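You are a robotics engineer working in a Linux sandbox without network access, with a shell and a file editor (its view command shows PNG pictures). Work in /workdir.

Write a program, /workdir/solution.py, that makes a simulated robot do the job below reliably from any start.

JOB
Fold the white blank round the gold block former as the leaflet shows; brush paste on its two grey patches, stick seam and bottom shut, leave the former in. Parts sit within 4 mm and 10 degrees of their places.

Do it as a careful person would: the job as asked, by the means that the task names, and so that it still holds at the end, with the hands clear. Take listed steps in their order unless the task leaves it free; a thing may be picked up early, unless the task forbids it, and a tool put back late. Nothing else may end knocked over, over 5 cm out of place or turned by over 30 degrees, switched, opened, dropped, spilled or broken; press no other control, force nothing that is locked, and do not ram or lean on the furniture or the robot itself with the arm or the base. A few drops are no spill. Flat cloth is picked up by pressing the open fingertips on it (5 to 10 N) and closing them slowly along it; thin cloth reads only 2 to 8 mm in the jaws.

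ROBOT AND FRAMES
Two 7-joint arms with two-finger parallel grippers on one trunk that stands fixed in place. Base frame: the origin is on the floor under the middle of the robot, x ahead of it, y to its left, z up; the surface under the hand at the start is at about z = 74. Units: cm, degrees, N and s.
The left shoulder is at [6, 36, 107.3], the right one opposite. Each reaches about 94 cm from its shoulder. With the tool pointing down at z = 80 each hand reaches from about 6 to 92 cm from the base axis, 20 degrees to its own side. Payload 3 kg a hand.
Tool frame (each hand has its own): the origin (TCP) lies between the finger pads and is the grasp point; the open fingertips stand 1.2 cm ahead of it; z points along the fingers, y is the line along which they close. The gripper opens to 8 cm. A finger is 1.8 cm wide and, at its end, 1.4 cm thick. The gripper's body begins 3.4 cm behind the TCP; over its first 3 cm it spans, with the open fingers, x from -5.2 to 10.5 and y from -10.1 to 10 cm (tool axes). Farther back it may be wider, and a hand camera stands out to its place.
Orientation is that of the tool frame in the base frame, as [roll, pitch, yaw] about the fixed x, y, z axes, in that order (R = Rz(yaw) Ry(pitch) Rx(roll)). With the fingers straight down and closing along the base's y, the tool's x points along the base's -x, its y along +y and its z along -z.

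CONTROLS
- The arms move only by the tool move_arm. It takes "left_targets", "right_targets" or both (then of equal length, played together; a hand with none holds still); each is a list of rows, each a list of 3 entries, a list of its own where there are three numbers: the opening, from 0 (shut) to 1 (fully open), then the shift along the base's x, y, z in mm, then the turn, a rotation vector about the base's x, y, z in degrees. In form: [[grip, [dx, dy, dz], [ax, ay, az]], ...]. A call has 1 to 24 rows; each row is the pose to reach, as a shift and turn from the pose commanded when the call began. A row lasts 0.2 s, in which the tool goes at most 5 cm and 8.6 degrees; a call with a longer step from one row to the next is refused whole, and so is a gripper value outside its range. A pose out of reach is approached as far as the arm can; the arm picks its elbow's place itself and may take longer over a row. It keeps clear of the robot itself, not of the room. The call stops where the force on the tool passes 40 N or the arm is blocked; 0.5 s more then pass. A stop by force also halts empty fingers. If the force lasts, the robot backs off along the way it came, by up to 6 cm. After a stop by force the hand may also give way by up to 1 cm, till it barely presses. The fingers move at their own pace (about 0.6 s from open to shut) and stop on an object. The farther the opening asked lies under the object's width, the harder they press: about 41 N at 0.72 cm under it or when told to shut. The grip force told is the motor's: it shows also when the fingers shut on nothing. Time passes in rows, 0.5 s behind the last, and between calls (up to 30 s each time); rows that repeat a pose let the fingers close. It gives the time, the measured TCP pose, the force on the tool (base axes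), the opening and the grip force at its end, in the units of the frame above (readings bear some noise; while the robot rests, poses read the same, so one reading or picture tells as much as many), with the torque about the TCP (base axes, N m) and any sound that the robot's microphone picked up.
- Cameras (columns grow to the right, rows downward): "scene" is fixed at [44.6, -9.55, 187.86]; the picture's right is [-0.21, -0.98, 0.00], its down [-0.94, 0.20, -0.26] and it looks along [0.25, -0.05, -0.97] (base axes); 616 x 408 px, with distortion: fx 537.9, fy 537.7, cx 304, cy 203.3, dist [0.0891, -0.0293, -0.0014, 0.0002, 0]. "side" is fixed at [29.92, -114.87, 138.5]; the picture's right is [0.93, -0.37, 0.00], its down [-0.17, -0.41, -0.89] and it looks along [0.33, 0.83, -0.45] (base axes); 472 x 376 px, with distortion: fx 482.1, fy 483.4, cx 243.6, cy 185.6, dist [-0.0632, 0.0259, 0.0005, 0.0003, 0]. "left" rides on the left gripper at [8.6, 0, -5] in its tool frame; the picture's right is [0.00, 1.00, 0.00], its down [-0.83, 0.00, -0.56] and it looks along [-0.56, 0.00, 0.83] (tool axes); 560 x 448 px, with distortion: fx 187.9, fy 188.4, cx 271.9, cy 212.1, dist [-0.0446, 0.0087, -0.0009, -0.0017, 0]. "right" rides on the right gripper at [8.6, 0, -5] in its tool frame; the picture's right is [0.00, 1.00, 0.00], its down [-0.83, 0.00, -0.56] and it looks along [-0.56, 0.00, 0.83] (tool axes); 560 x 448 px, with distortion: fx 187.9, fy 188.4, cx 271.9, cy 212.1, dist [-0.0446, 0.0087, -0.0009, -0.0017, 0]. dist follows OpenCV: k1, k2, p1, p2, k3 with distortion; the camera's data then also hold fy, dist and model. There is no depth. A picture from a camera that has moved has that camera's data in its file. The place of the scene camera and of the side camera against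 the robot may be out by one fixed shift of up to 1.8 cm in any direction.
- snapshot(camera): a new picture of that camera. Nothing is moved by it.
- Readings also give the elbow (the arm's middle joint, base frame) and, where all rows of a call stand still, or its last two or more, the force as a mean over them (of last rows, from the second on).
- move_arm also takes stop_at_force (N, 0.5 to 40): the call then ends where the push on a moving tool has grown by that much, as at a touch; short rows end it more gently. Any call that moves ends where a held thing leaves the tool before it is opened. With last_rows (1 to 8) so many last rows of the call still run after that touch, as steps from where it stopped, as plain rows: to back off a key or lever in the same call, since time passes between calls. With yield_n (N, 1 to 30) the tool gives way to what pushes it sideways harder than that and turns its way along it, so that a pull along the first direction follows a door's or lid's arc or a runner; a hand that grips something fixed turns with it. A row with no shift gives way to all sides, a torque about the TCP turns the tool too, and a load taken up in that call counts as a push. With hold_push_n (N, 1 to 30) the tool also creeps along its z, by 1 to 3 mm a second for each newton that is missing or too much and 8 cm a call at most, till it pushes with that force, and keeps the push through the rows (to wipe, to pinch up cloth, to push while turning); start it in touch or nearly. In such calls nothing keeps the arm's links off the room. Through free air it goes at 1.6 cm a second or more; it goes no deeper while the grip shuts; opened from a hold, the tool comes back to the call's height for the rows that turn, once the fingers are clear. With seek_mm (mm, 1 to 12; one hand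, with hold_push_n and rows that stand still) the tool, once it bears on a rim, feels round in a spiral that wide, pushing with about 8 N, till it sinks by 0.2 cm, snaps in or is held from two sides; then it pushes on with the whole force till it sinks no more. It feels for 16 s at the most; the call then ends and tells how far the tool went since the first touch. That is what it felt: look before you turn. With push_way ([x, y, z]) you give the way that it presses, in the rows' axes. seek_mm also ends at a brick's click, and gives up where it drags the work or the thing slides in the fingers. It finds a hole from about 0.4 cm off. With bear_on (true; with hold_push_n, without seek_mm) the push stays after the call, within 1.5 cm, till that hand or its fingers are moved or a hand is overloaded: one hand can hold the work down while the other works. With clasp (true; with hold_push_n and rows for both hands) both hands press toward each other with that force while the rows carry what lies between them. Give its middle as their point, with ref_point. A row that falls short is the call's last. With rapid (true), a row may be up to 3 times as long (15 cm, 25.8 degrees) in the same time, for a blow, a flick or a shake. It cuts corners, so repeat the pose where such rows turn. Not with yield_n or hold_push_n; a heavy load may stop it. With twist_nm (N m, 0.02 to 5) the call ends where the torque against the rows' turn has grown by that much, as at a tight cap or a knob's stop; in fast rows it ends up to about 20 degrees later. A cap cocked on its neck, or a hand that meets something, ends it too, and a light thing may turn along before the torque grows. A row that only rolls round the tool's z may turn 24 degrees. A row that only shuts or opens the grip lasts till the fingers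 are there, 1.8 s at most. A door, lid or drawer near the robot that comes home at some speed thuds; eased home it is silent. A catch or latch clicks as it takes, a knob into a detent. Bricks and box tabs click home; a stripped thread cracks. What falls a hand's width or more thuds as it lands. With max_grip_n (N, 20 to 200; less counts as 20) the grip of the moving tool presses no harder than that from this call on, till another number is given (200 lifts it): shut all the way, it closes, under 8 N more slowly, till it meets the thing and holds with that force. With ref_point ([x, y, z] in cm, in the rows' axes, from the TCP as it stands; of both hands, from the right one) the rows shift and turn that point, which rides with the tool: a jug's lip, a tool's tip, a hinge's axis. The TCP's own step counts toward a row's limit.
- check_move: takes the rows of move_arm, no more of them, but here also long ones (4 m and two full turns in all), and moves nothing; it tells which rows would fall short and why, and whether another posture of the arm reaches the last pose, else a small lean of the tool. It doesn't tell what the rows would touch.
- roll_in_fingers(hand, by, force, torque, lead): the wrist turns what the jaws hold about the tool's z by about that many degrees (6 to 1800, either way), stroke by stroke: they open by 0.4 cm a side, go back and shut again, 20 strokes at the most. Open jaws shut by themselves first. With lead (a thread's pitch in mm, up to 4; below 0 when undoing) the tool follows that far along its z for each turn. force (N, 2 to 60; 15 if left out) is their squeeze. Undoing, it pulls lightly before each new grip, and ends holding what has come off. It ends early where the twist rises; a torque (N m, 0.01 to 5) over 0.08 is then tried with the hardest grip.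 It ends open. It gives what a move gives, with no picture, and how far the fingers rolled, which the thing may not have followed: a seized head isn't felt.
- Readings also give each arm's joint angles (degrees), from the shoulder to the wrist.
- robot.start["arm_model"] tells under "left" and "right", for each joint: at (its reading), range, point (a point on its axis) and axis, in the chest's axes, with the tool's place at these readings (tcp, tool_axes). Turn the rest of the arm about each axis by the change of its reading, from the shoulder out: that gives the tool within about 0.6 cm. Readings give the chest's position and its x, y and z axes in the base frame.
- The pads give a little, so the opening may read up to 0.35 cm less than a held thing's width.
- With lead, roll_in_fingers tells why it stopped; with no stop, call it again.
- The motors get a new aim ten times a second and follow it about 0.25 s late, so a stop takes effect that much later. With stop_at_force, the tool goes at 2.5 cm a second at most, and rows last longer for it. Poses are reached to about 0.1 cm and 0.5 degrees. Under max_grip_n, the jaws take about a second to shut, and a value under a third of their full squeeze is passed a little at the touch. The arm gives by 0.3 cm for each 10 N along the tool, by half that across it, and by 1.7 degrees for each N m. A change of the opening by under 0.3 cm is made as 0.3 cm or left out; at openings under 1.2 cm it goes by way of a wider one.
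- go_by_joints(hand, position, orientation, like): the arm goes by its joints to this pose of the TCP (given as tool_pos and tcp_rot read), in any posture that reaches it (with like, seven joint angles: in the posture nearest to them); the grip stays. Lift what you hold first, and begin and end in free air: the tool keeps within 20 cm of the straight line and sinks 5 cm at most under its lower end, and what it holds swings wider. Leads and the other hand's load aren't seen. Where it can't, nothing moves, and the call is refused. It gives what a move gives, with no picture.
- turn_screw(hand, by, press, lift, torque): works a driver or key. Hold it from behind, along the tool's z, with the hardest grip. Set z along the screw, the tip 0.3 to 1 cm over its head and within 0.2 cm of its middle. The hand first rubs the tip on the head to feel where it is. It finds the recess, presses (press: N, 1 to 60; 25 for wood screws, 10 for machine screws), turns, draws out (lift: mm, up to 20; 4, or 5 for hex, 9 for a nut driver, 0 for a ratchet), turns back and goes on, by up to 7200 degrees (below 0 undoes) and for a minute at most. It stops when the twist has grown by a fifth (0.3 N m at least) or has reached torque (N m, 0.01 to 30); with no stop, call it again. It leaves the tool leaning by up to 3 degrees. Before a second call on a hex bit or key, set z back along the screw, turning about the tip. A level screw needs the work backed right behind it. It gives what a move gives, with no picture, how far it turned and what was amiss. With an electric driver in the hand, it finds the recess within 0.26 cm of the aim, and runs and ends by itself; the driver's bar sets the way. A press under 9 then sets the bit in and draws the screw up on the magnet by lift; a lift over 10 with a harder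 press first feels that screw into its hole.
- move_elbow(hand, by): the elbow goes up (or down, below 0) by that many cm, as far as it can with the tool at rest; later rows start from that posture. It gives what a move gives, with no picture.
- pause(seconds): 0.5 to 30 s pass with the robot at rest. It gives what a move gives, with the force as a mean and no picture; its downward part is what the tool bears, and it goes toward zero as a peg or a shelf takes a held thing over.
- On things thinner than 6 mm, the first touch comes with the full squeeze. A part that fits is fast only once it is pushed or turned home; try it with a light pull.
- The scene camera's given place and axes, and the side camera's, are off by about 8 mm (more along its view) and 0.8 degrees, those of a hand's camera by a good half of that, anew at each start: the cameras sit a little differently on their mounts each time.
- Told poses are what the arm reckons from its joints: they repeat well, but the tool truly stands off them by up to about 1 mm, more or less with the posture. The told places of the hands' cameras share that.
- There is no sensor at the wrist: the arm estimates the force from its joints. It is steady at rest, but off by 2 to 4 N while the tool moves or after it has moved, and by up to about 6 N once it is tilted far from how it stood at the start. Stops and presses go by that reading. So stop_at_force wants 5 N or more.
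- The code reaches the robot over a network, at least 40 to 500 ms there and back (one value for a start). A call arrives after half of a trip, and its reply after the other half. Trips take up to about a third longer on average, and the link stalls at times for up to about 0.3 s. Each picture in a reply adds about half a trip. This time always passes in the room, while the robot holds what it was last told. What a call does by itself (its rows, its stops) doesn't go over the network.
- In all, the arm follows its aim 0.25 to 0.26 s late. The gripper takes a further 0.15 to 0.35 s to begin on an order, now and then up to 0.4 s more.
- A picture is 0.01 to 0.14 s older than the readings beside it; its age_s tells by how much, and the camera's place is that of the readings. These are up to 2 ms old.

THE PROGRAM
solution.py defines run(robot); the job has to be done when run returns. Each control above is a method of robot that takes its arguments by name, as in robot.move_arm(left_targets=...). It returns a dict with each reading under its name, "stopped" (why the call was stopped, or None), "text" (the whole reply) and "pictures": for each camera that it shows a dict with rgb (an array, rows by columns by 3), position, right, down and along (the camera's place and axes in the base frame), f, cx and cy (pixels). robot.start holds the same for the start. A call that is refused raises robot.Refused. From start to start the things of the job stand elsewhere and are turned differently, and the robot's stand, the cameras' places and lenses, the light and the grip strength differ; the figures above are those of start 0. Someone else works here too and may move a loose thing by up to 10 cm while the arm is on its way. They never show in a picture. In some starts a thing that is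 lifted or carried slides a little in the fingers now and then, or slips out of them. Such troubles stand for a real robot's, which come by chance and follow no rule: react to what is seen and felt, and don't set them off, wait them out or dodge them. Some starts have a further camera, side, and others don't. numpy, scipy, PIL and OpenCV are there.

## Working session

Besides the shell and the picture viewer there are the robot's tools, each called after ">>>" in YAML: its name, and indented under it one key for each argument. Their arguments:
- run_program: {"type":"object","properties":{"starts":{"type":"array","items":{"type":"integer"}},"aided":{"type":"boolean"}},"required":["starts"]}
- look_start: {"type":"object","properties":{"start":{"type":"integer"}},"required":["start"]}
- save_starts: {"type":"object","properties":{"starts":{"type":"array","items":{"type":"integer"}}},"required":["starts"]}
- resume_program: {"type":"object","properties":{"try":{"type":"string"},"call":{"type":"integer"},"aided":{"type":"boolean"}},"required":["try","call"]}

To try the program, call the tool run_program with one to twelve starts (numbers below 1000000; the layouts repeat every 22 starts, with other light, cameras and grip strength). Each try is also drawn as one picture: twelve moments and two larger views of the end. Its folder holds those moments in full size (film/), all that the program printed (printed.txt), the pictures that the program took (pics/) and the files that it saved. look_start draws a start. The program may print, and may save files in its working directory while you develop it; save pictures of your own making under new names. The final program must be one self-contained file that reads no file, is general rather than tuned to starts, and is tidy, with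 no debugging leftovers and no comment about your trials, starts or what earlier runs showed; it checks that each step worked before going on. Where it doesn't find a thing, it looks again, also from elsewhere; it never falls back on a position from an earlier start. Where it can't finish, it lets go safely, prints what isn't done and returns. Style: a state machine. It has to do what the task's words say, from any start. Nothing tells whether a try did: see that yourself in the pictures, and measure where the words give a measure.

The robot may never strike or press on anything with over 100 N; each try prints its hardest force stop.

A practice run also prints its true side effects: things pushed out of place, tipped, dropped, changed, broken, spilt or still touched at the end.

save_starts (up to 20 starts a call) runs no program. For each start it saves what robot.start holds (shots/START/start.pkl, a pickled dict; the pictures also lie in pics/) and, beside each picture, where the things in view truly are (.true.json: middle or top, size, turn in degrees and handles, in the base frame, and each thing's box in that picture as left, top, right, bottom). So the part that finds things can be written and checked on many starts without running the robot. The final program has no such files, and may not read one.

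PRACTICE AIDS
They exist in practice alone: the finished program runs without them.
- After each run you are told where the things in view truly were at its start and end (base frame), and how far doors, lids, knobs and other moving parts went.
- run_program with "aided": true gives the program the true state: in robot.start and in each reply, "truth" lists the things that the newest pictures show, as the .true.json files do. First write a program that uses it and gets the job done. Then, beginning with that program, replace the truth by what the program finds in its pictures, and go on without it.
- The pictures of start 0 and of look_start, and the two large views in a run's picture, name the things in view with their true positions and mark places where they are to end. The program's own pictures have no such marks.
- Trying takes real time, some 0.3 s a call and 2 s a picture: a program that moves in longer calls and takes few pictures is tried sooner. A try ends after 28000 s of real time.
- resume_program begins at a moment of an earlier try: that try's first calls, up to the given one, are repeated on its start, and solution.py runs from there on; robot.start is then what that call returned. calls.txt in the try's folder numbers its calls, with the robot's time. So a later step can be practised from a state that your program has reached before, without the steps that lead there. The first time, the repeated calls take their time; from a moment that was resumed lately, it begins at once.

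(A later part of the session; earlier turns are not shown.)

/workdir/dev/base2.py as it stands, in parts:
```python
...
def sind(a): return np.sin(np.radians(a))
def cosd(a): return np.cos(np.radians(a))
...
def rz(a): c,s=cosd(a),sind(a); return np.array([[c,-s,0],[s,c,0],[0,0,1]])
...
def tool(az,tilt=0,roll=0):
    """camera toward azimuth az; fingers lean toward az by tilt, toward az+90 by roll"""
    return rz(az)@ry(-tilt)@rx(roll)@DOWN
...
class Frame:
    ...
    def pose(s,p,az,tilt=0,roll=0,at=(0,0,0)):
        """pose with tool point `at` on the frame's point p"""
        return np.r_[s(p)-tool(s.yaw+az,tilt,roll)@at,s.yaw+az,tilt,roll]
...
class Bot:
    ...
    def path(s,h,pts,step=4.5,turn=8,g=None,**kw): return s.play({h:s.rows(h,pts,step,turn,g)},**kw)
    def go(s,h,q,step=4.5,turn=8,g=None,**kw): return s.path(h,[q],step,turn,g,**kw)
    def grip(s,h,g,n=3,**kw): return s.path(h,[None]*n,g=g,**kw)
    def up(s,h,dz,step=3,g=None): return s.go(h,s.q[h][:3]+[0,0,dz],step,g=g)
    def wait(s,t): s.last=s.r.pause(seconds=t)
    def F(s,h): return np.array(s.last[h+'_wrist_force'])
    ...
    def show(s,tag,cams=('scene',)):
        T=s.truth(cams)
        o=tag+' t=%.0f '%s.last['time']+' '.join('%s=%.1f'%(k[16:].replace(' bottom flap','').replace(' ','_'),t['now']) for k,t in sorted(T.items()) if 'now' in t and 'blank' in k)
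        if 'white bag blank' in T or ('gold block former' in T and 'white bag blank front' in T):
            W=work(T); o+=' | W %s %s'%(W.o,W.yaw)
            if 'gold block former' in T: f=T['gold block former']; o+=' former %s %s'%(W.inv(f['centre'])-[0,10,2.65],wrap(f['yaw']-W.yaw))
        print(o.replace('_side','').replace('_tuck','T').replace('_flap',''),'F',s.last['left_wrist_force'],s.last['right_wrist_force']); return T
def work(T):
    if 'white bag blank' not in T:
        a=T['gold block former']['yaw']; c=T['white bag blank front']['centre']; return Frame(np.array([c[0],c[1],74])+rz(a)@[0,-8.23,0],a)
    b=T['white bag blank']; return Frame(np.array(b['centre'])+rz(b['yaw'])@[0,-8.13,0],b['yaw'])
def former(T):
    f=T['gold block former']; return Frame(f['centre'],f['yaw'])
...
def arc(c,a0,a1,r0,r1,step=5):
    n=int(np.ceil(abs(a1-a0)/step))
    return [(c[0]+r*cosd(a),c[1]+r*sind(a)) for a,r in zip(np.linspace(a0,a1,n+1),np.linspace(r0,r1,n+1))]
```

```bash
cd /workdir; cat > dev/steps2.py <<'E'
A,B='right','left'
def place(b,T,gap,site=(58,-1)):
    W=work(T); F=former(T); h='right'; y=10.3+gap
    b.go('left',[45,45,100])
    b.go(h,F.pose((0,0,12),-90),g=3.6)
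    b.go(h,F(0,0,2.0),step=2); b.grip(h,0); b.up(h,8)
    b.go(h,W.pose((0,y,12),-90))
    b.go(h,W(0,y,5.5),step=2); b.go(h,W(0,y,4.5),step=.3)
    c=Frame([*site,74],90)(3.8,7,0)
    def at(a): return Frame(c-rz(a)@[3.8,7,0],a).pose((0,y,4.5),-90)
    b.go(h,at(W.yaw),step=2)
    b.path(h,[at(a) for a in np.linspace(W.yaw,90,30)],step=2,turn=7)
    W=work(b.show('dragged',(h,)))
    b.up(h,.6); b.go(h,W.pose((0,y,5.1),-90)); b.go(h,W(0,y,4.65),step=.3)
    b.grip(h,3.6); b.up(h,16)
    return work(b.show('placed',(h,)))
def paste(b,W,pot):
    h='right'
    b.go(h,pot.pose((-8,16,20),95,-15),g=4); b.go(h,pot(0,0,20),step=2)
    b.go(h,pot(0,0,10),step=2); b.grip(h,0); b.go(h,pot(0,0,18),step=1.5); b.go(h,pot(0,12,18))
    b.go(h,W.pose((19.0,2.6,16),100,-15)); b.go(h,W(19,2.6,8.8+2.6),step=2); b.go(h,W(19,2.6,8.8+1.9),step=.4)
    b.go(h,W(19,14.6,8.8+1.9),step=.6); b.up(h,7.5)
    b.go(h,pot.pose((0,12,18),95,-15)); b.go(h,pot(0,0,18),step=2); b.go(h,pot(0,0,10),step=1.5); b.grip(h,0); b.go(h,pot(0,0,18),step=1.5); b.go(h,pot(0,12,18))
    b.go(h,W.pose((-1.2,-2.7,18),100,-15)); b.go(h,W(-1.2,-2.7,8.8+2),step=2); b.go(h,W(-1.2,-2.7,8.8+1.1),step=.3)
    b.go(h,W(1.2,-2.7,8.8+1.1),step=.3); b.up(h,8.3)
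    b.go(h,pot.pose((0,12,18),95,-15)); b.go(h,pot(0,0,18),step=2); b.go(h,pot(0,0,10.05),step=1.5); b.grip(h,4); b.up(h,12); b.go(h,pot(0,12,22))
    b.go(h,W.pose((-8,8,12),0,45),g=8)
    return work(b.show('pasted',(h,)))
def tube(b,W):
    l,r=A,B
    PL=lambda x,z,t=45,at=U,y=9:W.pose((x,y,z),0,t,at=at)
    PR=lambda x,z,t=45,at=U,y=8:W.pose((x,y,z),180,t,at=at)
    b.go(l,PL(-16,10),g=8); b.go(l,PL(-15,1.6),step=2)
    b.go(r,PR(14,14,y=5.5),g=0); b.go(r,PR(7,6,y=5.5)); b.go(r,PR(5.05,3.5,y=5.5),step=1)
    b.go(l,PL(-12.2,1.6),step=1)
    b.path(l,[PL(*p) for p in arc((-5,0),165,86,7.36,7.36)],step=1)
    b.path(l,[PL(-3.6,7.2,at=U),PL(-3.9,5.9,at=L),PL(-3.5,5.5,at=L),PL(-3.5,5.25,at=L)],step=.4)
    b.wait(12); W=work(b.show('flap',(l,r)))
    b.path(l,[PL(-4.5,7,at=L),PL(-8,7.5,at=L),PL(-12,6),PL(-11,3.2)],step=1)
    b.path(l,[PL(*p,t=t,y=10.5) for p,t in zip(arc((-5,0),140,88,4.9,4.5),np.linspace(45,65,12))],step=1)
    b.go(r,PR(9,8,y=5.5)); b.go(r,PR(23,8,y=5.5)); b.go(r,PR(22.5,1.5,y=5.5),step=2); b.go(r,PR(19.8,1.5,y=5.5),step=.7)
    P=lambda pts,**k:[PR(*p,y=5.5,**k) for p in pts]
    b.path(r,P(arc((5,0),5.8,30,14.85,14.5,3)+arc((5,0),30,55,14.5,13.2,4)+arc((5,0),55,110,13.2,12.9,4)),step=1.2)
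    b.path(r,P(arc((5,5.7),135,160,6.3,7.4,4)+arc((5,5.7),160,182,7.4,8.3,2.5),at=L),step=1); b.wait(10); b.show('seam',(l,r))
    b.go(l,PL(-14,7,60),step=1); b.go(r,PR(-3.3,7.5,at=L,y=5.5),step=.5); b.go(r,PR(3,13,at=L,y=8))
    return work(b.show('tube',(l,r)))
def P(W,h,x,y,z,t=45,at=U,edge=0,a=0):
    s=1 if h==A else -1
    return W.pose((x,y,z),a if h==A else 180-a,t,at=np.array(at)+[0,-s*edge,0])
def tucks(b,W):
    for h,o,s in ((A,B,-1),(B,A,1)):
        k=dict(edge=5.35,a=42)
        b.go(h,P(W,h,14*s,6,12),g=8); b.go(h,P(W,h,10*s,-1.8,8,55,**k))
        b.go(o,P(W,o,-3*s,12,9,at=L),g=0); b.go(o,P(W,o,-3*s,12,5.3,at=L),step=.7)
        b.go(h,P(W,h,6*s,-1.8,3.1,55,**k),step=1.5)
        for a0,a1 in ((20,90),(90,105),(105,120)):
            b.path(h,[P(W,h,s*(5-1.7*sind(a)),.26-1.7*cosd(a),3.1,55,**k) for a in np.linspace(a0,a1,6)],step=.5); b.show('%d'%a1,(h,))
        b.wait(15); print(b.last[h+'_joint angles'])
        b.path(h,[P(W,h,3.8*s,-.5,3.1,55,**k),P(W,h,7*s,-2.5,3.1,55,**k),P(W,h,12*s,-2,10,**k)],step=1); b.show('free',(h,))
        if h==A: b.go(o,P(W,o,8,12,10))
E
cat dev/base2.py dev/steps2.py > solution.py; cat >> solution.py <<'E'
def run(robot):
    b=Bot(robot); T={t['name']:t for t in robot.start['truth']}
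    pot=Frame(T['paste pot']['centre'][:2]+[74],0)
    W=place(b,T,2.5); W=paste(b,W,pot); W=tube(b,W); tucks(b,W)
E
```

```text
(no output)
```

>>> run_program:
  starts: [6]
  aided: true

```text
start 6: the program ran to its end; ended at 240 s after 106 calls; force stops 0; side effects: bag blank front is still touched; picture: runs/024_start6/film.png
truly, at the start (base frame, cm): white bag blank middle [67.8, -21.5, 74.0], turned -91.0 degrees; gold block former middle [62.0, 8.7, 76.6], turned -32.0 degrees; white bag blank inner bottom flap middle [57.7, -36.7, 76.0], turned to 21.5 degrees (shut 90.0, open 0.0); white bag blank right tuck middle [58.4, -29.0, 74.8], turned to 24.0 degrees (shut 90.0, open 0.0); white bag blank outer bottom flap middle [57.9, -21.3, 74.9], turned to 25.5 degrees (shut 90.0, open 0.0); paste pot brush middle [64.0, -46.7, 80.8], turned -66.0 degrees; white bag blank left tuck middle [58.7, -13.7, 75.2], turned to 24.0 degrees (shut 90.0, open 0.0); white bag blank right side middle [67.7, -29.4, 74.2], turned to 3.6 degrees (shut 90.0, open 0.0); white bag blank front middle [67.5, -37.0, 75.4], turned to 8.1 degrees (shut 90.0, open 0.0); white bag blank seam flap middle [68.5, -10.0, 75.9], turned to 22.0 degrees (shut 90.0, open 0.0); paste pot middle [64.0, -46.7, 77.1], turned -66.0 degrees; white bag blank left side middle [68.1, -13.9, 74.6], turned to 11.0 degrees (shut 90.0, open 0.0); blue banded bundle middle [74.5, 31.2, 75.1], turned -90.0 degrees; press board middle [60.8, 39.2, 74.8], turned -90.0 degrees; wing nut middle [84.6, 28.9, 76.0], turned 0.0 degrees; red banded bundle middle [74.5, 39.2, 75.1], turned -90.0 degrees
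truly, at the end (base frame, cm): white bag blank middle [50.1, -0.2, 74.0], turned 86.0 degrees; gold block former middle [45.4, 0.2, 76.7], turned 86.0 degrees; white bag blank seam flap middle [49.3, -3.6, 79.6], turned to 85.8 degrees (shut 90.0, open 0.0); white bag blank front middle [50.0, -0.1, 79.7], turned to 89.4 degrees (shut 90.0, open 0.0); white bag blank left side middle [49.6, -5.1, 76.8], turned to 91.3 degrees (shut 90.0, open 0.0); white bag blank right side middle [50.3, 4.8, 76.9], turned to 89.8 degrees (shut 90.0, open 0.0); white bag blank right tuck middle [58.7, 2.9, 76.8], turned to 67.6 degrees (shut 90.0, open 0.0); white bag blank inner bottom flap middle [59.7, -0.8, 79.1], turned to 21.5 degrees (shut 90.0, open 0.0); white bag blank left tuck middle [58.1, -4.2, 76.8], turned to 72.6 degrees (shut 90.0, open 0.0); white bag blank outer bottom flap middle [59.9, -0.8, 74.8], turned to 22.7 degrees (shut 90.0, open 0.0); blue banded bundle middle [74.5, 31.2, 75.1], turned -90.0 degrees; wing nut middle [84.6, 28.9, 76.0], turned 0.0 degrees; press board middle [60.8, 39.2, 74.8], turned -90.0 degrees; red banded bundle middle [74.5, 39.2, 75.1], turned -90.0 degrees; wing nut middle [84.6, 35.9, 76.0], turned 0.0 degrees; parts rail middle [84.6, 38.7, 75.2], turned -90.0 degrees
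truly, parts that move: white bag blank inner bottom flap turns from 90 (shut) to 0 (open) degrees: 21.5 at the start, 21.5 to 21.5 on the way, 21.5 at the end; white bag blank right tuck turns from 90 (shut) to 0 (open) degrees: 24 at the start, 24 to 114.8 on the way, 67.6 at the end; white bag blank outer bottom flap turns from 90 (shut) to 0 (open) degrees: 25.5 at the start, 19.6 to 25.5 on the way, 22.7 at the end; white bag blank left tuck turns from 90 (shut) to 0 (open) degrees: 24 at the start, 24 to 122.5 on the way, 72.6 at the end; white bag blank right side turns from 90 (shut) to 0 (open) degrees: 3.6 at the start, 2.2 to 91.3 on the way, 89.8 at the end; white bag blank front turns from 90 (shut) to 0 (open) degrees: 8.1 at the start, 8.1 to 89.4 on the way, 89.4 at the end; white bag blank seam flap turns from 90 (shut) to 0 (open) degrees: 22 at the start, 22 to 92 on the way, 85.8 at the end; white bag blank left side turns from 90 (shut) to 0 (open) degrees: 11 at the start, 11 to 91.3 on the way, 91.3 at the end
m=22.0 | W [58.02 -1.53 74.  ] 87.0 former [-0.04  2.73  0.05] 0.0 F [1.3, -0.4, -0.2] [0.6, -0.4, -0.8]
pasted t=97 front=8.1 inner=21.5 left=11.0 leftT=24.0 outer=22.7 right=2.2 rightT=24.0 seam=22.0 | W [58.02 -1.53 74.  ] 87.0 former [-0.04  2.73  0.05] 0.0 F [1.2, 0.4, 0.7] [0.5, 0.0, -1.1]
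flap t=128 front=8.2 inner=21.5 left=89.9 leftT=24.0 outer=22.7 right=2.8 rightT=24.0 seam=92.0 | W [58.11 -1.37 74.  ] 86.0 former [-0.03  2.84  0.05] 0.0 F [3.0, 3.2, -1.2] [-0.1, -0.1, 8.1]
seam t=164 front=87.9 inner=21.5 left=89.7 leftT=24.0 outer=22.7 right=91.3 rightT=24.0 seam=87.4 | W [58.21 -1.17 74.  ] 86.0 former [-0.03  2.84  0.05] 0.0 F [1.9, 2.2, 5.6] [0.1, -1.4, 0.1]
tube t=170 front=87.9 inner=21.5 left=89.7 leftT=24.0 outer=22.7 right=91.3 rightT=24.0 seam=87.4 | W [58.21 -1.17 74.  ] 86.0 former [-0.03  2.84  0.05] 0.0 F [3.8, 0.8, -1.0] [0.1, -0.1, 0.4]
90 t=180 front=87.9 inner=21.5 left=89.7 leftT=92.4 outer=22.7 right=91.3 rightT=24.0 seam=87.4 | W [58.21 -1.17 74.  ] 86.0 former [-0.02  2.74  0.05] 0.0 F [1.2, 2.3, 10.3] [0.9, 0.3, -1.0]
105 t=182 front=87.9 inner=21.5 left=89.7 leftT=108.4 outer=22.7 right=91.3 rightT=24.0 seam=87.4 | W [58.21 -1.17 74.  ] 86.0 former [-0.02  2.74  0.05] 0.0 F [1.5, 2.3, 10.2] [1.1, 0.7, -1.0]
120 t=184 front=87.9 inner=21.5 left=89.7 leftT=122.4 outer=22.7 right=91.3 rightT=24.0 seam=87.4 | W [58.21 -1.17 74.  ] 86.0 former [-0.02  2.74  0.05] 0.0 F [1.5, 2.2, 10.2] [1.9, 1.0, -1.5]
[-23.5, 79.4, 57.6, 84.1, -10.3, 61.6, 71.4]
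free t=204 front=88.2 inner=21.5 left=90.1 leftT=72.6 outer=22.7 right=91.0 rightT=24.0 seam=87.0 | W [58.21 -1.17 74.  ] 86.0 former [-0.02  2.74  0.05] 0.0 F [2.4, 1.3, 10.1] [0.8, 1.5, -1.7]
90 t=216 front=89.4 inner=21.5 left=91.3 leftT=72.6 outer=22.7 right=89.8 rightT=92.3 seam=85.8 | W [58.21 -0.77 74.  ] 86.0 former [0.08 2.75 0.05] 0.0 F [2.5, 0.2, -1.9] [0.7, 0.5, 17.0]
105 t=218 front=89.4 inner=21.5 left=91.3 leftT=72.6 outer=22.7 right=89.8 rightT=101.9 seam=85.8 | W [58.21 -0.77 74.  ] 86.0 former [0.08 2.75 0.05] 0.0 F [2.1, 0.3, -1.3] [0.6, 0.5, 16.8]
120 t=220 front=89.4 inner=21.5 left=91.3 leftT=72.6 outer=22.7 right=89.8 rightT=114.8 seam=85.8 | W [58.21 -0.77 74.  ] 86.0 former [0.08 2.75 0.05] 0.0 F [2.7, 0.5, -1.8] [0.7, 0.5, 16.5]
[17.1, 63.1, 5.0, 70.0, 43.9, 80.8, 43.4]
free t=240 front=89.4 inner=21.5 left=91.3 leftT=72.6 outer=22.7 right=89.8 rightT=67.6 seam=85.8 | W [58.21 -0.77 74.  ] 86.0 former [0.07 2.85 0.05] 0.0 F [3.3, 0.2, -1.0] [0.6, 0.5, 16.9]
```

```bash
cd /workdir; tail -1 runs/024_start6/calls.txt; cat >> dev/steps2.py <<'E'
def touching(W,h,x,y,z,n,t,a):
    """closed fingertip centred about (x,y,z), just outside the plane there with normal n"""
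    R=tool(a if h==A else 180-a,t); n=np.array(n)
    return P(W,h,*(np.array([x,y,z])+n*(abs(n@R[:,0])*.9+abs(n@R[:,1])*1.4)),t,at=(0,0,1.2),a=a)
def bottom(b,W):
    h,o=B,A
    I=lambda f,rho=2.0:touching(W,h,1,.13-rho*cosd(f),5.66-rho*sind(f),(0,-sind(f),cosd(f)),55,60)
    b.go(h,I(0)+[0,0,3,0,0,0],g=0)
    for a0,a1 in ((5,60),(60,90),(90,110),(110,128)):
        b.path(h,[I(f) for f in np.linspace(a0,a1,7)],step=.5); b.show('inner%d'%a1,(h,))
    b.wait(15); print(b.last[h+'_joint angles'],b.last['left_elbow'],b.last['right_elbow'])
    b.path(h,[I(90),I(55)],step=1); b.go(h,P(W,h,0,-5.5,4,40,edge=1.4,a=60),step=1.5); b.show('free',(h,))
    O=lambda y,z:P(W,h,0,y,z,40,edge=1.4,a=60)
    b.path(h,[O(-5.2,1.38),O(-3.3,1.38)],step=.6); b.show('scoop',(h,))
    for a0,a1 in ((23,55),(55,70),(70,80),(80,88)):
        b.path(h,[O(-r*cosd(f),r*sind(f)) for f,r in zip(np.linspace(a0,a1,5),np.linspace(3.55 if a0<30 else 3.1,3.1,5))],step=.5); b.show('outer%d'%a1,(h,))
    b.up(o,6); b.show('hold off',(h,))
    b.go(o,W.pose((0,26,12),90),g=4); b.go(o,W(0,25,3.5),step=2)
    for y in (23.6,22.8,22,21.5,21.2,21):
        b.go(o,W(0,y,3.5),step=.4); b.show('push %.1f'%y,(h,))
    b.wait(10); b.go(o,W(0,24,3.5)); b.up(o,10); b.go(h,O(-1,3.1),step=.5); b.show('off',(h,)); b.go(h,O(-5,6)); b.go(h,P(W,h,0,-4,10,45,a=60),g=8); b.wait(5); b.show('end',(h,'scene'))
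E
cat dev/base2.py dev/steps2.py > solution.py; cat >> solution.py <<'E'
def run(robot):
    b=Bot(robot); W=Frame([58.21,-.77,74],86); b.q['right'][2]-=.4; b.g['right']=0
    bottom(b,W)
E
```

```text
106 240.2 s snapshot
```

>>> resume_program:
  try: "024_start6"
  call: 106
  aided: true

```text
start 6: the program ran to its end; ended at 319 s after 49 calls; force stops 0; side effects: none; picture: runs/025_start6/film.png
truly, at the start (base frame, cm): white bag blank middle [67.8, -21.5, 74.0], turned -91.0 degrees; gold block former middle [62.0, 8.7, 76.6], turned -32.0 degrees; white bag blank inner bottom flap middle [57.7, -36.7, 76.0], turned to 21.5 degrees (shut 90.0, open 0.0); white bag blank right tuck middle [58.4, -29.0, 74.8], turned to 24.0 degrees (shut 90.0, open 0.0); white bag blank outer bottom flap middle [57.9, -21.3, 74.9], turned to 25.5 degrees (shut 90.0, open 0.0); paste pot brush middle [64.0, -46.7, 80.8], turned -66.0 degrees; white bag blank left tuck middle [58.7, -13.7, 75.2], turned to 24.0 degrees (shut 90.0, open 0.0); white bag blank right side middle [67.7, -29.4, 74.2], turned to 3.6 degrees (shut 90.0, open 0.0); white bag blank front middle [67.5, -37.0, 75.4], turned to 8.1 degrees (shut 90.0, open 0.0); white bag blank seam flap middle [68.5, -10.0, 75.9], turned to 22.0 degrees (shut 90.0, open 0.0); paste pot middle [64.0, -46.7, 77.1], turned -66.0 degrees; white bag blank left side middle [68.1, -13.9, 74.6], turned to 11.0 degrees (shut 90.0, open 0.0); blue banded bundle middle [74.5, 31.2, 75.1], turned -90.0 degrees; press board middle [60.8, 39.2, 74.8], turned -90.0 degrees; wing nut middle [84.6, 28.9, 76.0], turned 0.0 degrees; red banded bundle middle [74.5, 39.2, 75.1], turned -90.0 degrees
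truly, at the end (base frame, cm): white bag blank middle [50.1, 0.0, 74.0], turned 87.0 degrees; gold block former middle [47.9, 0.1, 76.7], turned 87.0 degrees; white bag blank inner bottom flap middle [58.1, -0.5, 78.0], turned to 89.0 degrees (shut 90.0, open 0.0); white bag blank right tuck middle [58.2, 3.0, 76.8], turned to 88.8 degrees (shut 90.0, open 0.0); white bag blank outer bottom flap middle [58.3, -0.5, 75.9], turned to 88.9 degrees (shut 90.0, open 0.0); white bag blank left tuck middle [57.8, -4.0, 76.8], turned to 88.7 degrees (shut 90.0, open 0.0); white bag blank front middle [50.0, 0.0, 79.7], turned to 89.1 degrees (shut 90.0, open 0.0); white bag blank seam flap middle [49.4, -3.5, 79.6], turned to 86.1 degrees (shut 90.0, open 0.0); white bag blank right side middle [50.3, 5.0, 76.9], turned to 90.0 degrees (shut 90.0, open 0.0); white bag blank left side middle [49.7, -5.0, 76.8], turned to 91.0 degrees (shut 90.0, open 0.0); blue banded bundle middle [74.5, 31.2, 75.1], turned -90.0 degrees; leaflet middle [94.5, -19.8, 87.3], turned -103.0 degrees; wing nut middle [84.6, 28.9, 76.0], turned 0.0 degrees; press board middle [60.8, 39.2, 74.8], turned -90.0 degrees; red banded bundle middle [74.5, 39.2, 75.1], turned -90.0 degrees; wing nut middle [84.6, 35.9, 76.0], turned 0.0 degrees
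truly, parts that move: white bag blank inner bottom flap turns from 90 (shut) to 0 (open) degrees: 21.5 at the start, 21.5 to 120.8 on the way, 89 at the end; white bag blank right tuck turns from 90 (shut) to 0 (open) degrees: 24 at the start, 24 to 127.6 on the way, 88.8 at the end; white bag blank outer bottom flap turns from 90 (shut) to 0 (open) degrees: 25.5 at the start, 19.6 to 88.9 on the way, 88.9 at the end; white bag blank left tuck turns from 90 (shut) to 0 (open) degrees: 24 at the start, 24 to 137.8 on the way, 88.7 at the end; white bag blank right side turns from 90 (shut) to 0 (open) degrees: 3.6 at the start, 2.2 to 91.3 on the way, 90 at the end; white bag blank front turns from 90 (shut) to 0 (open) degrees: 8.1 at the start, 8.1 to 89.4 on the way, 89.1 at the end; white bag blank seam flap turns from 90 (shut) to 0 (open) degrees: 22 at the start, 22 to 92 on the way, 86.1 at the end; white bag blank left side turns from 90 (shut) to 0 (open) degrees: 11 at the start, 11 to 91.3 on the way, 91 at the end
.1 outer=52.9 right=90.0 rightT=78.7 seam=86.0 | W [58.02 -0.63 74.  ] 87.0 former [0.16 2.74 0.05] -1.0 F [1.9, -0.6, -1.9] [0.5, 0.2, 16.0]
outer70 t=278 front=89.2 inner=78.3 left=91.0 leftT=82.6 outer=66.4 right=90.0 rightT=83.0 seam=86.0 | W [58.02 -0.63 74.  ] 87.0 former [0.16 2.74 0.05] -1.0 F [2.5, 0.3, -0.4] [0.5, 0.2, 16.9]
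outer80 t=280 front=89.2 inner=83.6 left=91.0 leftT=85.7 outer=76.7 right=90.0 rightT=85.9 seam=86.0 | W [58.02 -0.63 74.  ] 87.0 former [0.16 2.74 0.05] -1.0 F [1.4, -0.6, -1.7] [0.5, 0.2, 16.4]
outer88 t=281 front=89.2 inner=86.6 left=91.0 leftT=87.4 outer=83.2 right=90.0 rightT=87.5 seam=86.0 | W [58.02 -0.63 74.  ] 87.0 former [0.16 2.74 0.05] -1.0 F [2.5, 0.4, -0.8] [0.5, 0.2, 16.5]
hold off t=283 front=89.2 inner=86.6 left=91.0 leftT=87.4 outer=83.4 right=90.0 rightT=87.5 seam=86.0 | W [58.02 -0.63 74.  ] 87.0 former [0.15 2.84 0.05] 0.0 F [3.8, -0.5, -0.6] [1.5, 1.2, -1.8]
push 23.6 t=290 front=89.1 inner=89.0 left=91.0 leftT=88.7 outer=88.9 right=90.0 rightT=88.8 seam=86.1 | W [58.32 -0.53 74.  ] 87.0 former [0.06 2.64 0.05] 0.0 F [1.2, -1.2, -0.4] [-1.4, -0.5, 0.0]
push 22.8 t=291 front=89.1 inner=89.0 left=91.0 leftT=88.7 outer=88.9 right=90.0 rightT=88.8 seam=86.1 | W [58.32 -0.53 74.  ] 87.0 former [0.01 1.84 0.05] 0.0 F [1.4, -1.0, 0.2] [-0.7, -0.8, 0.0]
push 22.0 t=292 front=89.1 inner=89.0 left=91.0 leftT=88.7 outer=88.9 right=90.0 rightT=88.8 seam=86.1 | W [58.32 -0.53 74.  ] 87.0 former [0.04 1.14 0.05] 0.0 F [1.6, -0.9, 0.1] [-0.4, 0.2, -0.6]
push 21.5 t=294 front=89.1 inner=89.0 left=91.0 leftT=88.7 outer=88.9 right=90.0 rightT=88.8 seam=86.1 | W [58.32 -0.53 74.  ] 87.0 former [0.07 0.64 0.05] 0.0 F [1.7, -0.8, -0.2] [-0.1, 0.7, -1.3]
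push 21.2 t=295 front=89.1 inner=89.0 left=91.0 leftT=88.7 outer=88.9 right=90.0 rightT=88.8 seam=86.1 | W [58.32 -0.53 74.  ] 87.0 former [0.08 0.34 0.05] 0.0 F [1.8, -1.2, -0.3] [-0.5, 0.9, -1.1]
push 21.0 t=296 front=89.1 inner=89.0 left=91.0 leftT=88.7 outer=88.9 right=90.0 rightT=88.8 seam=86.1 | W [58.41 -0.67 74.  ] 86.0 former [0.05 0.34 0.05] 0.0 F [4.1, -1.5, -0.9] [-2.4, 0.8, -1.3]
off t=310 front=89.1 inner=89.0 left=91.0 leftT=88.7 outer=88.9 right=90.0 rightT=88.8 seam=86.1 | W [58.22 -0.43 74.  ] 87.0 former [-0.02  0.33  0.05] 0.0 F [0.6, -0.6, -1.3] [0.0, -0.1, -0.9]
end t=319 front=89.1 inner=89.0 left=91.0 leftT=88.7 outer=88.9 right=90.0 rightT=88.8 seam=86.1 | W [58.22 -0.43 74.  ] 87.0 former [-0.02  0.33  0.05] 0.0 F [1.5, -0.9, -0.7] [0.0, -0.7, -0.7]
```

```bash
cd /workdir; ls; ls dev runs; cat dev/base2.py
```

```text
dev
pics
runs
shots
solution.py
start0
dev:
base0.py
base1.py
base2.py
geo0.py
kin.py
mont.py
steps2.py
t1.py
t2.py
t3.py
util.py

runs:
003_start9
004_start7
005_start11
006_start11
007_start11
008_start7
009_start11
010_start11
011_start11
011_start21
012_start11
013_start6
014_start6
015_start6
016_start6
017_start6
018_start6
019_start6
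020_start6
021_start6
022_start6
023_start6
024_start6
025_start6
import numpy as np, cv2, pickle
from scipy.spatial.transform import Rotation as Rot
np.set_printoptions(precision=2,suppress=True,linewidth=200)
HANDS=('left','right')
def unit(v):
    v=np.asarray(v,float); return v/np.linalg.norm(v)
def sind(a): return np.sin(np.radians(a))
def cosd(a): return np.cos(np.radians(a))
def wrap(a): return (a+180)%360-180
def rz(a): c,s=cosd(a),sind(a); return np.array([[c,-s,0],[s,c,0],[0,0,1]])
def ry(a): c,s=cosd(a),sind(a); return np.array([[c,0,s],[0,1,0],[-s,0,c]])
def rx(a): c,s=cosd(a),sind(a); return np.array([[1,0,0],[0,c,-s],[0,s,c]])
DOWN=np.diag([1.,-1,-1])
def tool(az,tilt=0,roll=0):
    """camera toward azimuth az; fingers lean toward az by tilt, toward az+90 by roll"""
    return rz(az)@ry(-tilt)@rx(roll)@DOWN
MID={'left':125,'right':235}
def near(a,ref): return ref+wrap(a-ref)
class Frame:
    def __init__(s,o,yaw): s.o=np.array(o,float); s.yaw=yaw; s.R=rz(yaw)
    def __call__(s,*p): return s.o+s.R@np.ravel(p)
    def inv(s,p): return s.R.T@(np.array(p)-s.o)
    def pose(s,p,az,tilt=0,roll=0,at=(0,0,0)):
        """pose with tool point `at` on the frame's point p"""
        return np.r_[s(p)-tool(s.yaw+az,tilt,roll)@at,s.yaw+az,tilt,roll]
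BASE=Frame([0,0,0],0)
def ang(A,B): return np.degrees(Rot.from_matrix(A@B.T).magnitude())
class Bot:
    def __init__(s,robot):
        s.r=robot; s.last=robot.start; s.q={h:np.array([0,0,0,MID[h],0,0.]) for h in HANDS}; s.g={}
        for h in HANDS: s.sync(h); s.g[h]=min(8,robot.start[h+'_width'])
    def meas(s,h):
        e=Rot.from_matrix(Rot.from_euler('xyz',s.last[h+'_tcp_rot'],degrees=True).as_matrix()@DOWN).as_euler('ZYX',degrees=True)
        return np.r_[s.last[h+'_tool_pos'],near(e[0],s.q[h][3]),-e[1],e[2]]
    def sync(s,h): s.q[h]=s.meas(h)
    def rows(s,h,pts,step=4.5,turn=8,g=None):
        out=[]; q=s.q[h]; g=s.g[h] if g is None else g
        for w in pts:
            w=q.copy() if w is None else np.array(w,float)
            if len(w)==3: w=np.r_[w,q[3:]]
            if abs(wrap(w[3]-q[3]))<60: w[3]=near(w[3],q[3])
            else: w[3]=near(w[3],MID[h])
            n=max(1,int(np.ceil(np.linalg.norm((w-q)[:3])/step-1e-6)),int(np.ceil(np.linalg.norm((w-q)[3:])/turn-1e-6)))
            while max(ang(tool(*(q+(w-q)*i/n)[3:]),tool(*(q+(w-q)*(i+1)/n)[3:])) for i in range(n))>8.3: n+=1
            out+=[(q+(w-q)*i/n,g) for i in range(1,n+1)]; q=w
        return out
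    def play(s,plan,**kw):
        n=max(map(len,plan.values())); plan={h:r+[r[-1]]*(n-len(r)) for h,r in plan.items()}
        i=0
        while i<n:
            m=min(24,n-i)
            for h,r in plan.items():
                while m>1 and max(np.abs(x[0]-s.q[h])[3:].sum() for x in r[i:i+m])>150: m-=1
            a={h+'_targets':[[float(g/8),list(map(float,(q-s.q[h])[:3]*10)),list(map(float,Rot.from_matrix(tool(*q[3:])@tool(*s.q[h][3:]).T).as_rotvec(degrees=True)))] for q,g in r[i:i+m]] for h,r in plan.items()}
            s.last=s.r.move_arm(**a,**kw); i+=m; bad=False
            short='out of reach' in s.last['text']
            for h,r in plan.items():
                s.q[h],s.g[h]=r[i-1]
                q=s.meas(h); e=np.linalg.norm((q-s.q[h])[:3]); ea=ang(tool(*q[3:]),tool(*s.q[h][3:]))
                if e>.8 or ea>1.5: print('  off',h,q-s.q[h])
                if s.last['stopped'] or short or 'hold_push_n' in kw or e>1.5: s.sync(h)
            extra=[l for l in s.last['text'].split('\n') if not l.startswith(('time','left_','right_','chest','left joints','right joints','stops so far'))]
            if extra and not s.last['stopped']: print('  TEXT',extra)
            if s.last['stopped']: print('  STOP',s.last['stopped'][:70]); return False
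            if short: return False
        return True
    def path(s,h,pts,step=4.5,turn=8,g=None,**kw): return s.play({h:s.rows(h,pts,step,turn,g)},**kw)
    def go(s,h,q,step=4.5,turn=8,g=None,**kw): return s.path(h,[q],step,turn,g,**kw)
    def grip(s,h,g,n=3,**kw): return s.path(h,[None]*n,g=g,**kw)
    def up(s,h,dz,step=3,g=None): return s.go(h,s.q[h][:3]+[0,0,dz],step,g=g)
    def wait(s,t): s.last=s.r.pause(seconds=t)
    def F(s,h): return np.array(s.last[h+'_wrist_force'])
    def truth(s,cams=('scene',)):
        T={}
        for c in cams:
            for t in s.r.snapshot(camera=c)['truth']: T[t['name']]=t
        return T
    def show(s,tag,cams=('scene',)):
        T=s.truth(cams)
        o=tag+' t=%.0f '%s.last['time']+' '.join('%s=%.1f'%(k[16:].replace(' bottom flap','').replace(' ','_'),t['now']) for k,t in sorted(T.items()) if 'now' in t and 'blank' in k)
        if 'white bag blank' in T or ('gold block former' in T and 'white bag blank front' in T):
            W=work(T); o+=' | W %s %s'%(W.o,W.yaw)
            if 'gold block former' in T: f=T['gold block former']; o+=' former %s %s'%(W.inv(f['centre'])-[0,10,2.65],wrap(f['yaw']-W.yaw))
        print(o.replace('_side','').replace('_tuck','T').replace('_flap',''),'F',s.last['left_wrist_force'],s.last['right_wrist_force']); return T
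def work(T):
    if 'white bag blank' not in T:
        a=T['gold block former']['yaw']; c=T['white bag blank front']['centre']; return Frame(np.array([c[0],c[1],74])+rz(a)@[0,-8.23,0],a)
    b=T['white bag blank']; return Frame(np.array(b['centre'])+rz(b['yaw'])@[0,-8.13,0],b['yaw'])
def former(T):
    f=T['gold block former']; return Frame(f['centre'],f['yaw'])
U=(0.9,0,1.2); L=(-0.9,0,1.2)
def arc(c,a0,a1,r0,r1,step=5):
    n=int(np.ceil(abs(a1-a0)/step))
    return [(c[0]+r*cosd(a),c[1]+r*sind(a)) for a,r in zip(np.linspace(a0,a1,n+1),np.linspace(r0,r1,n+1))]
```

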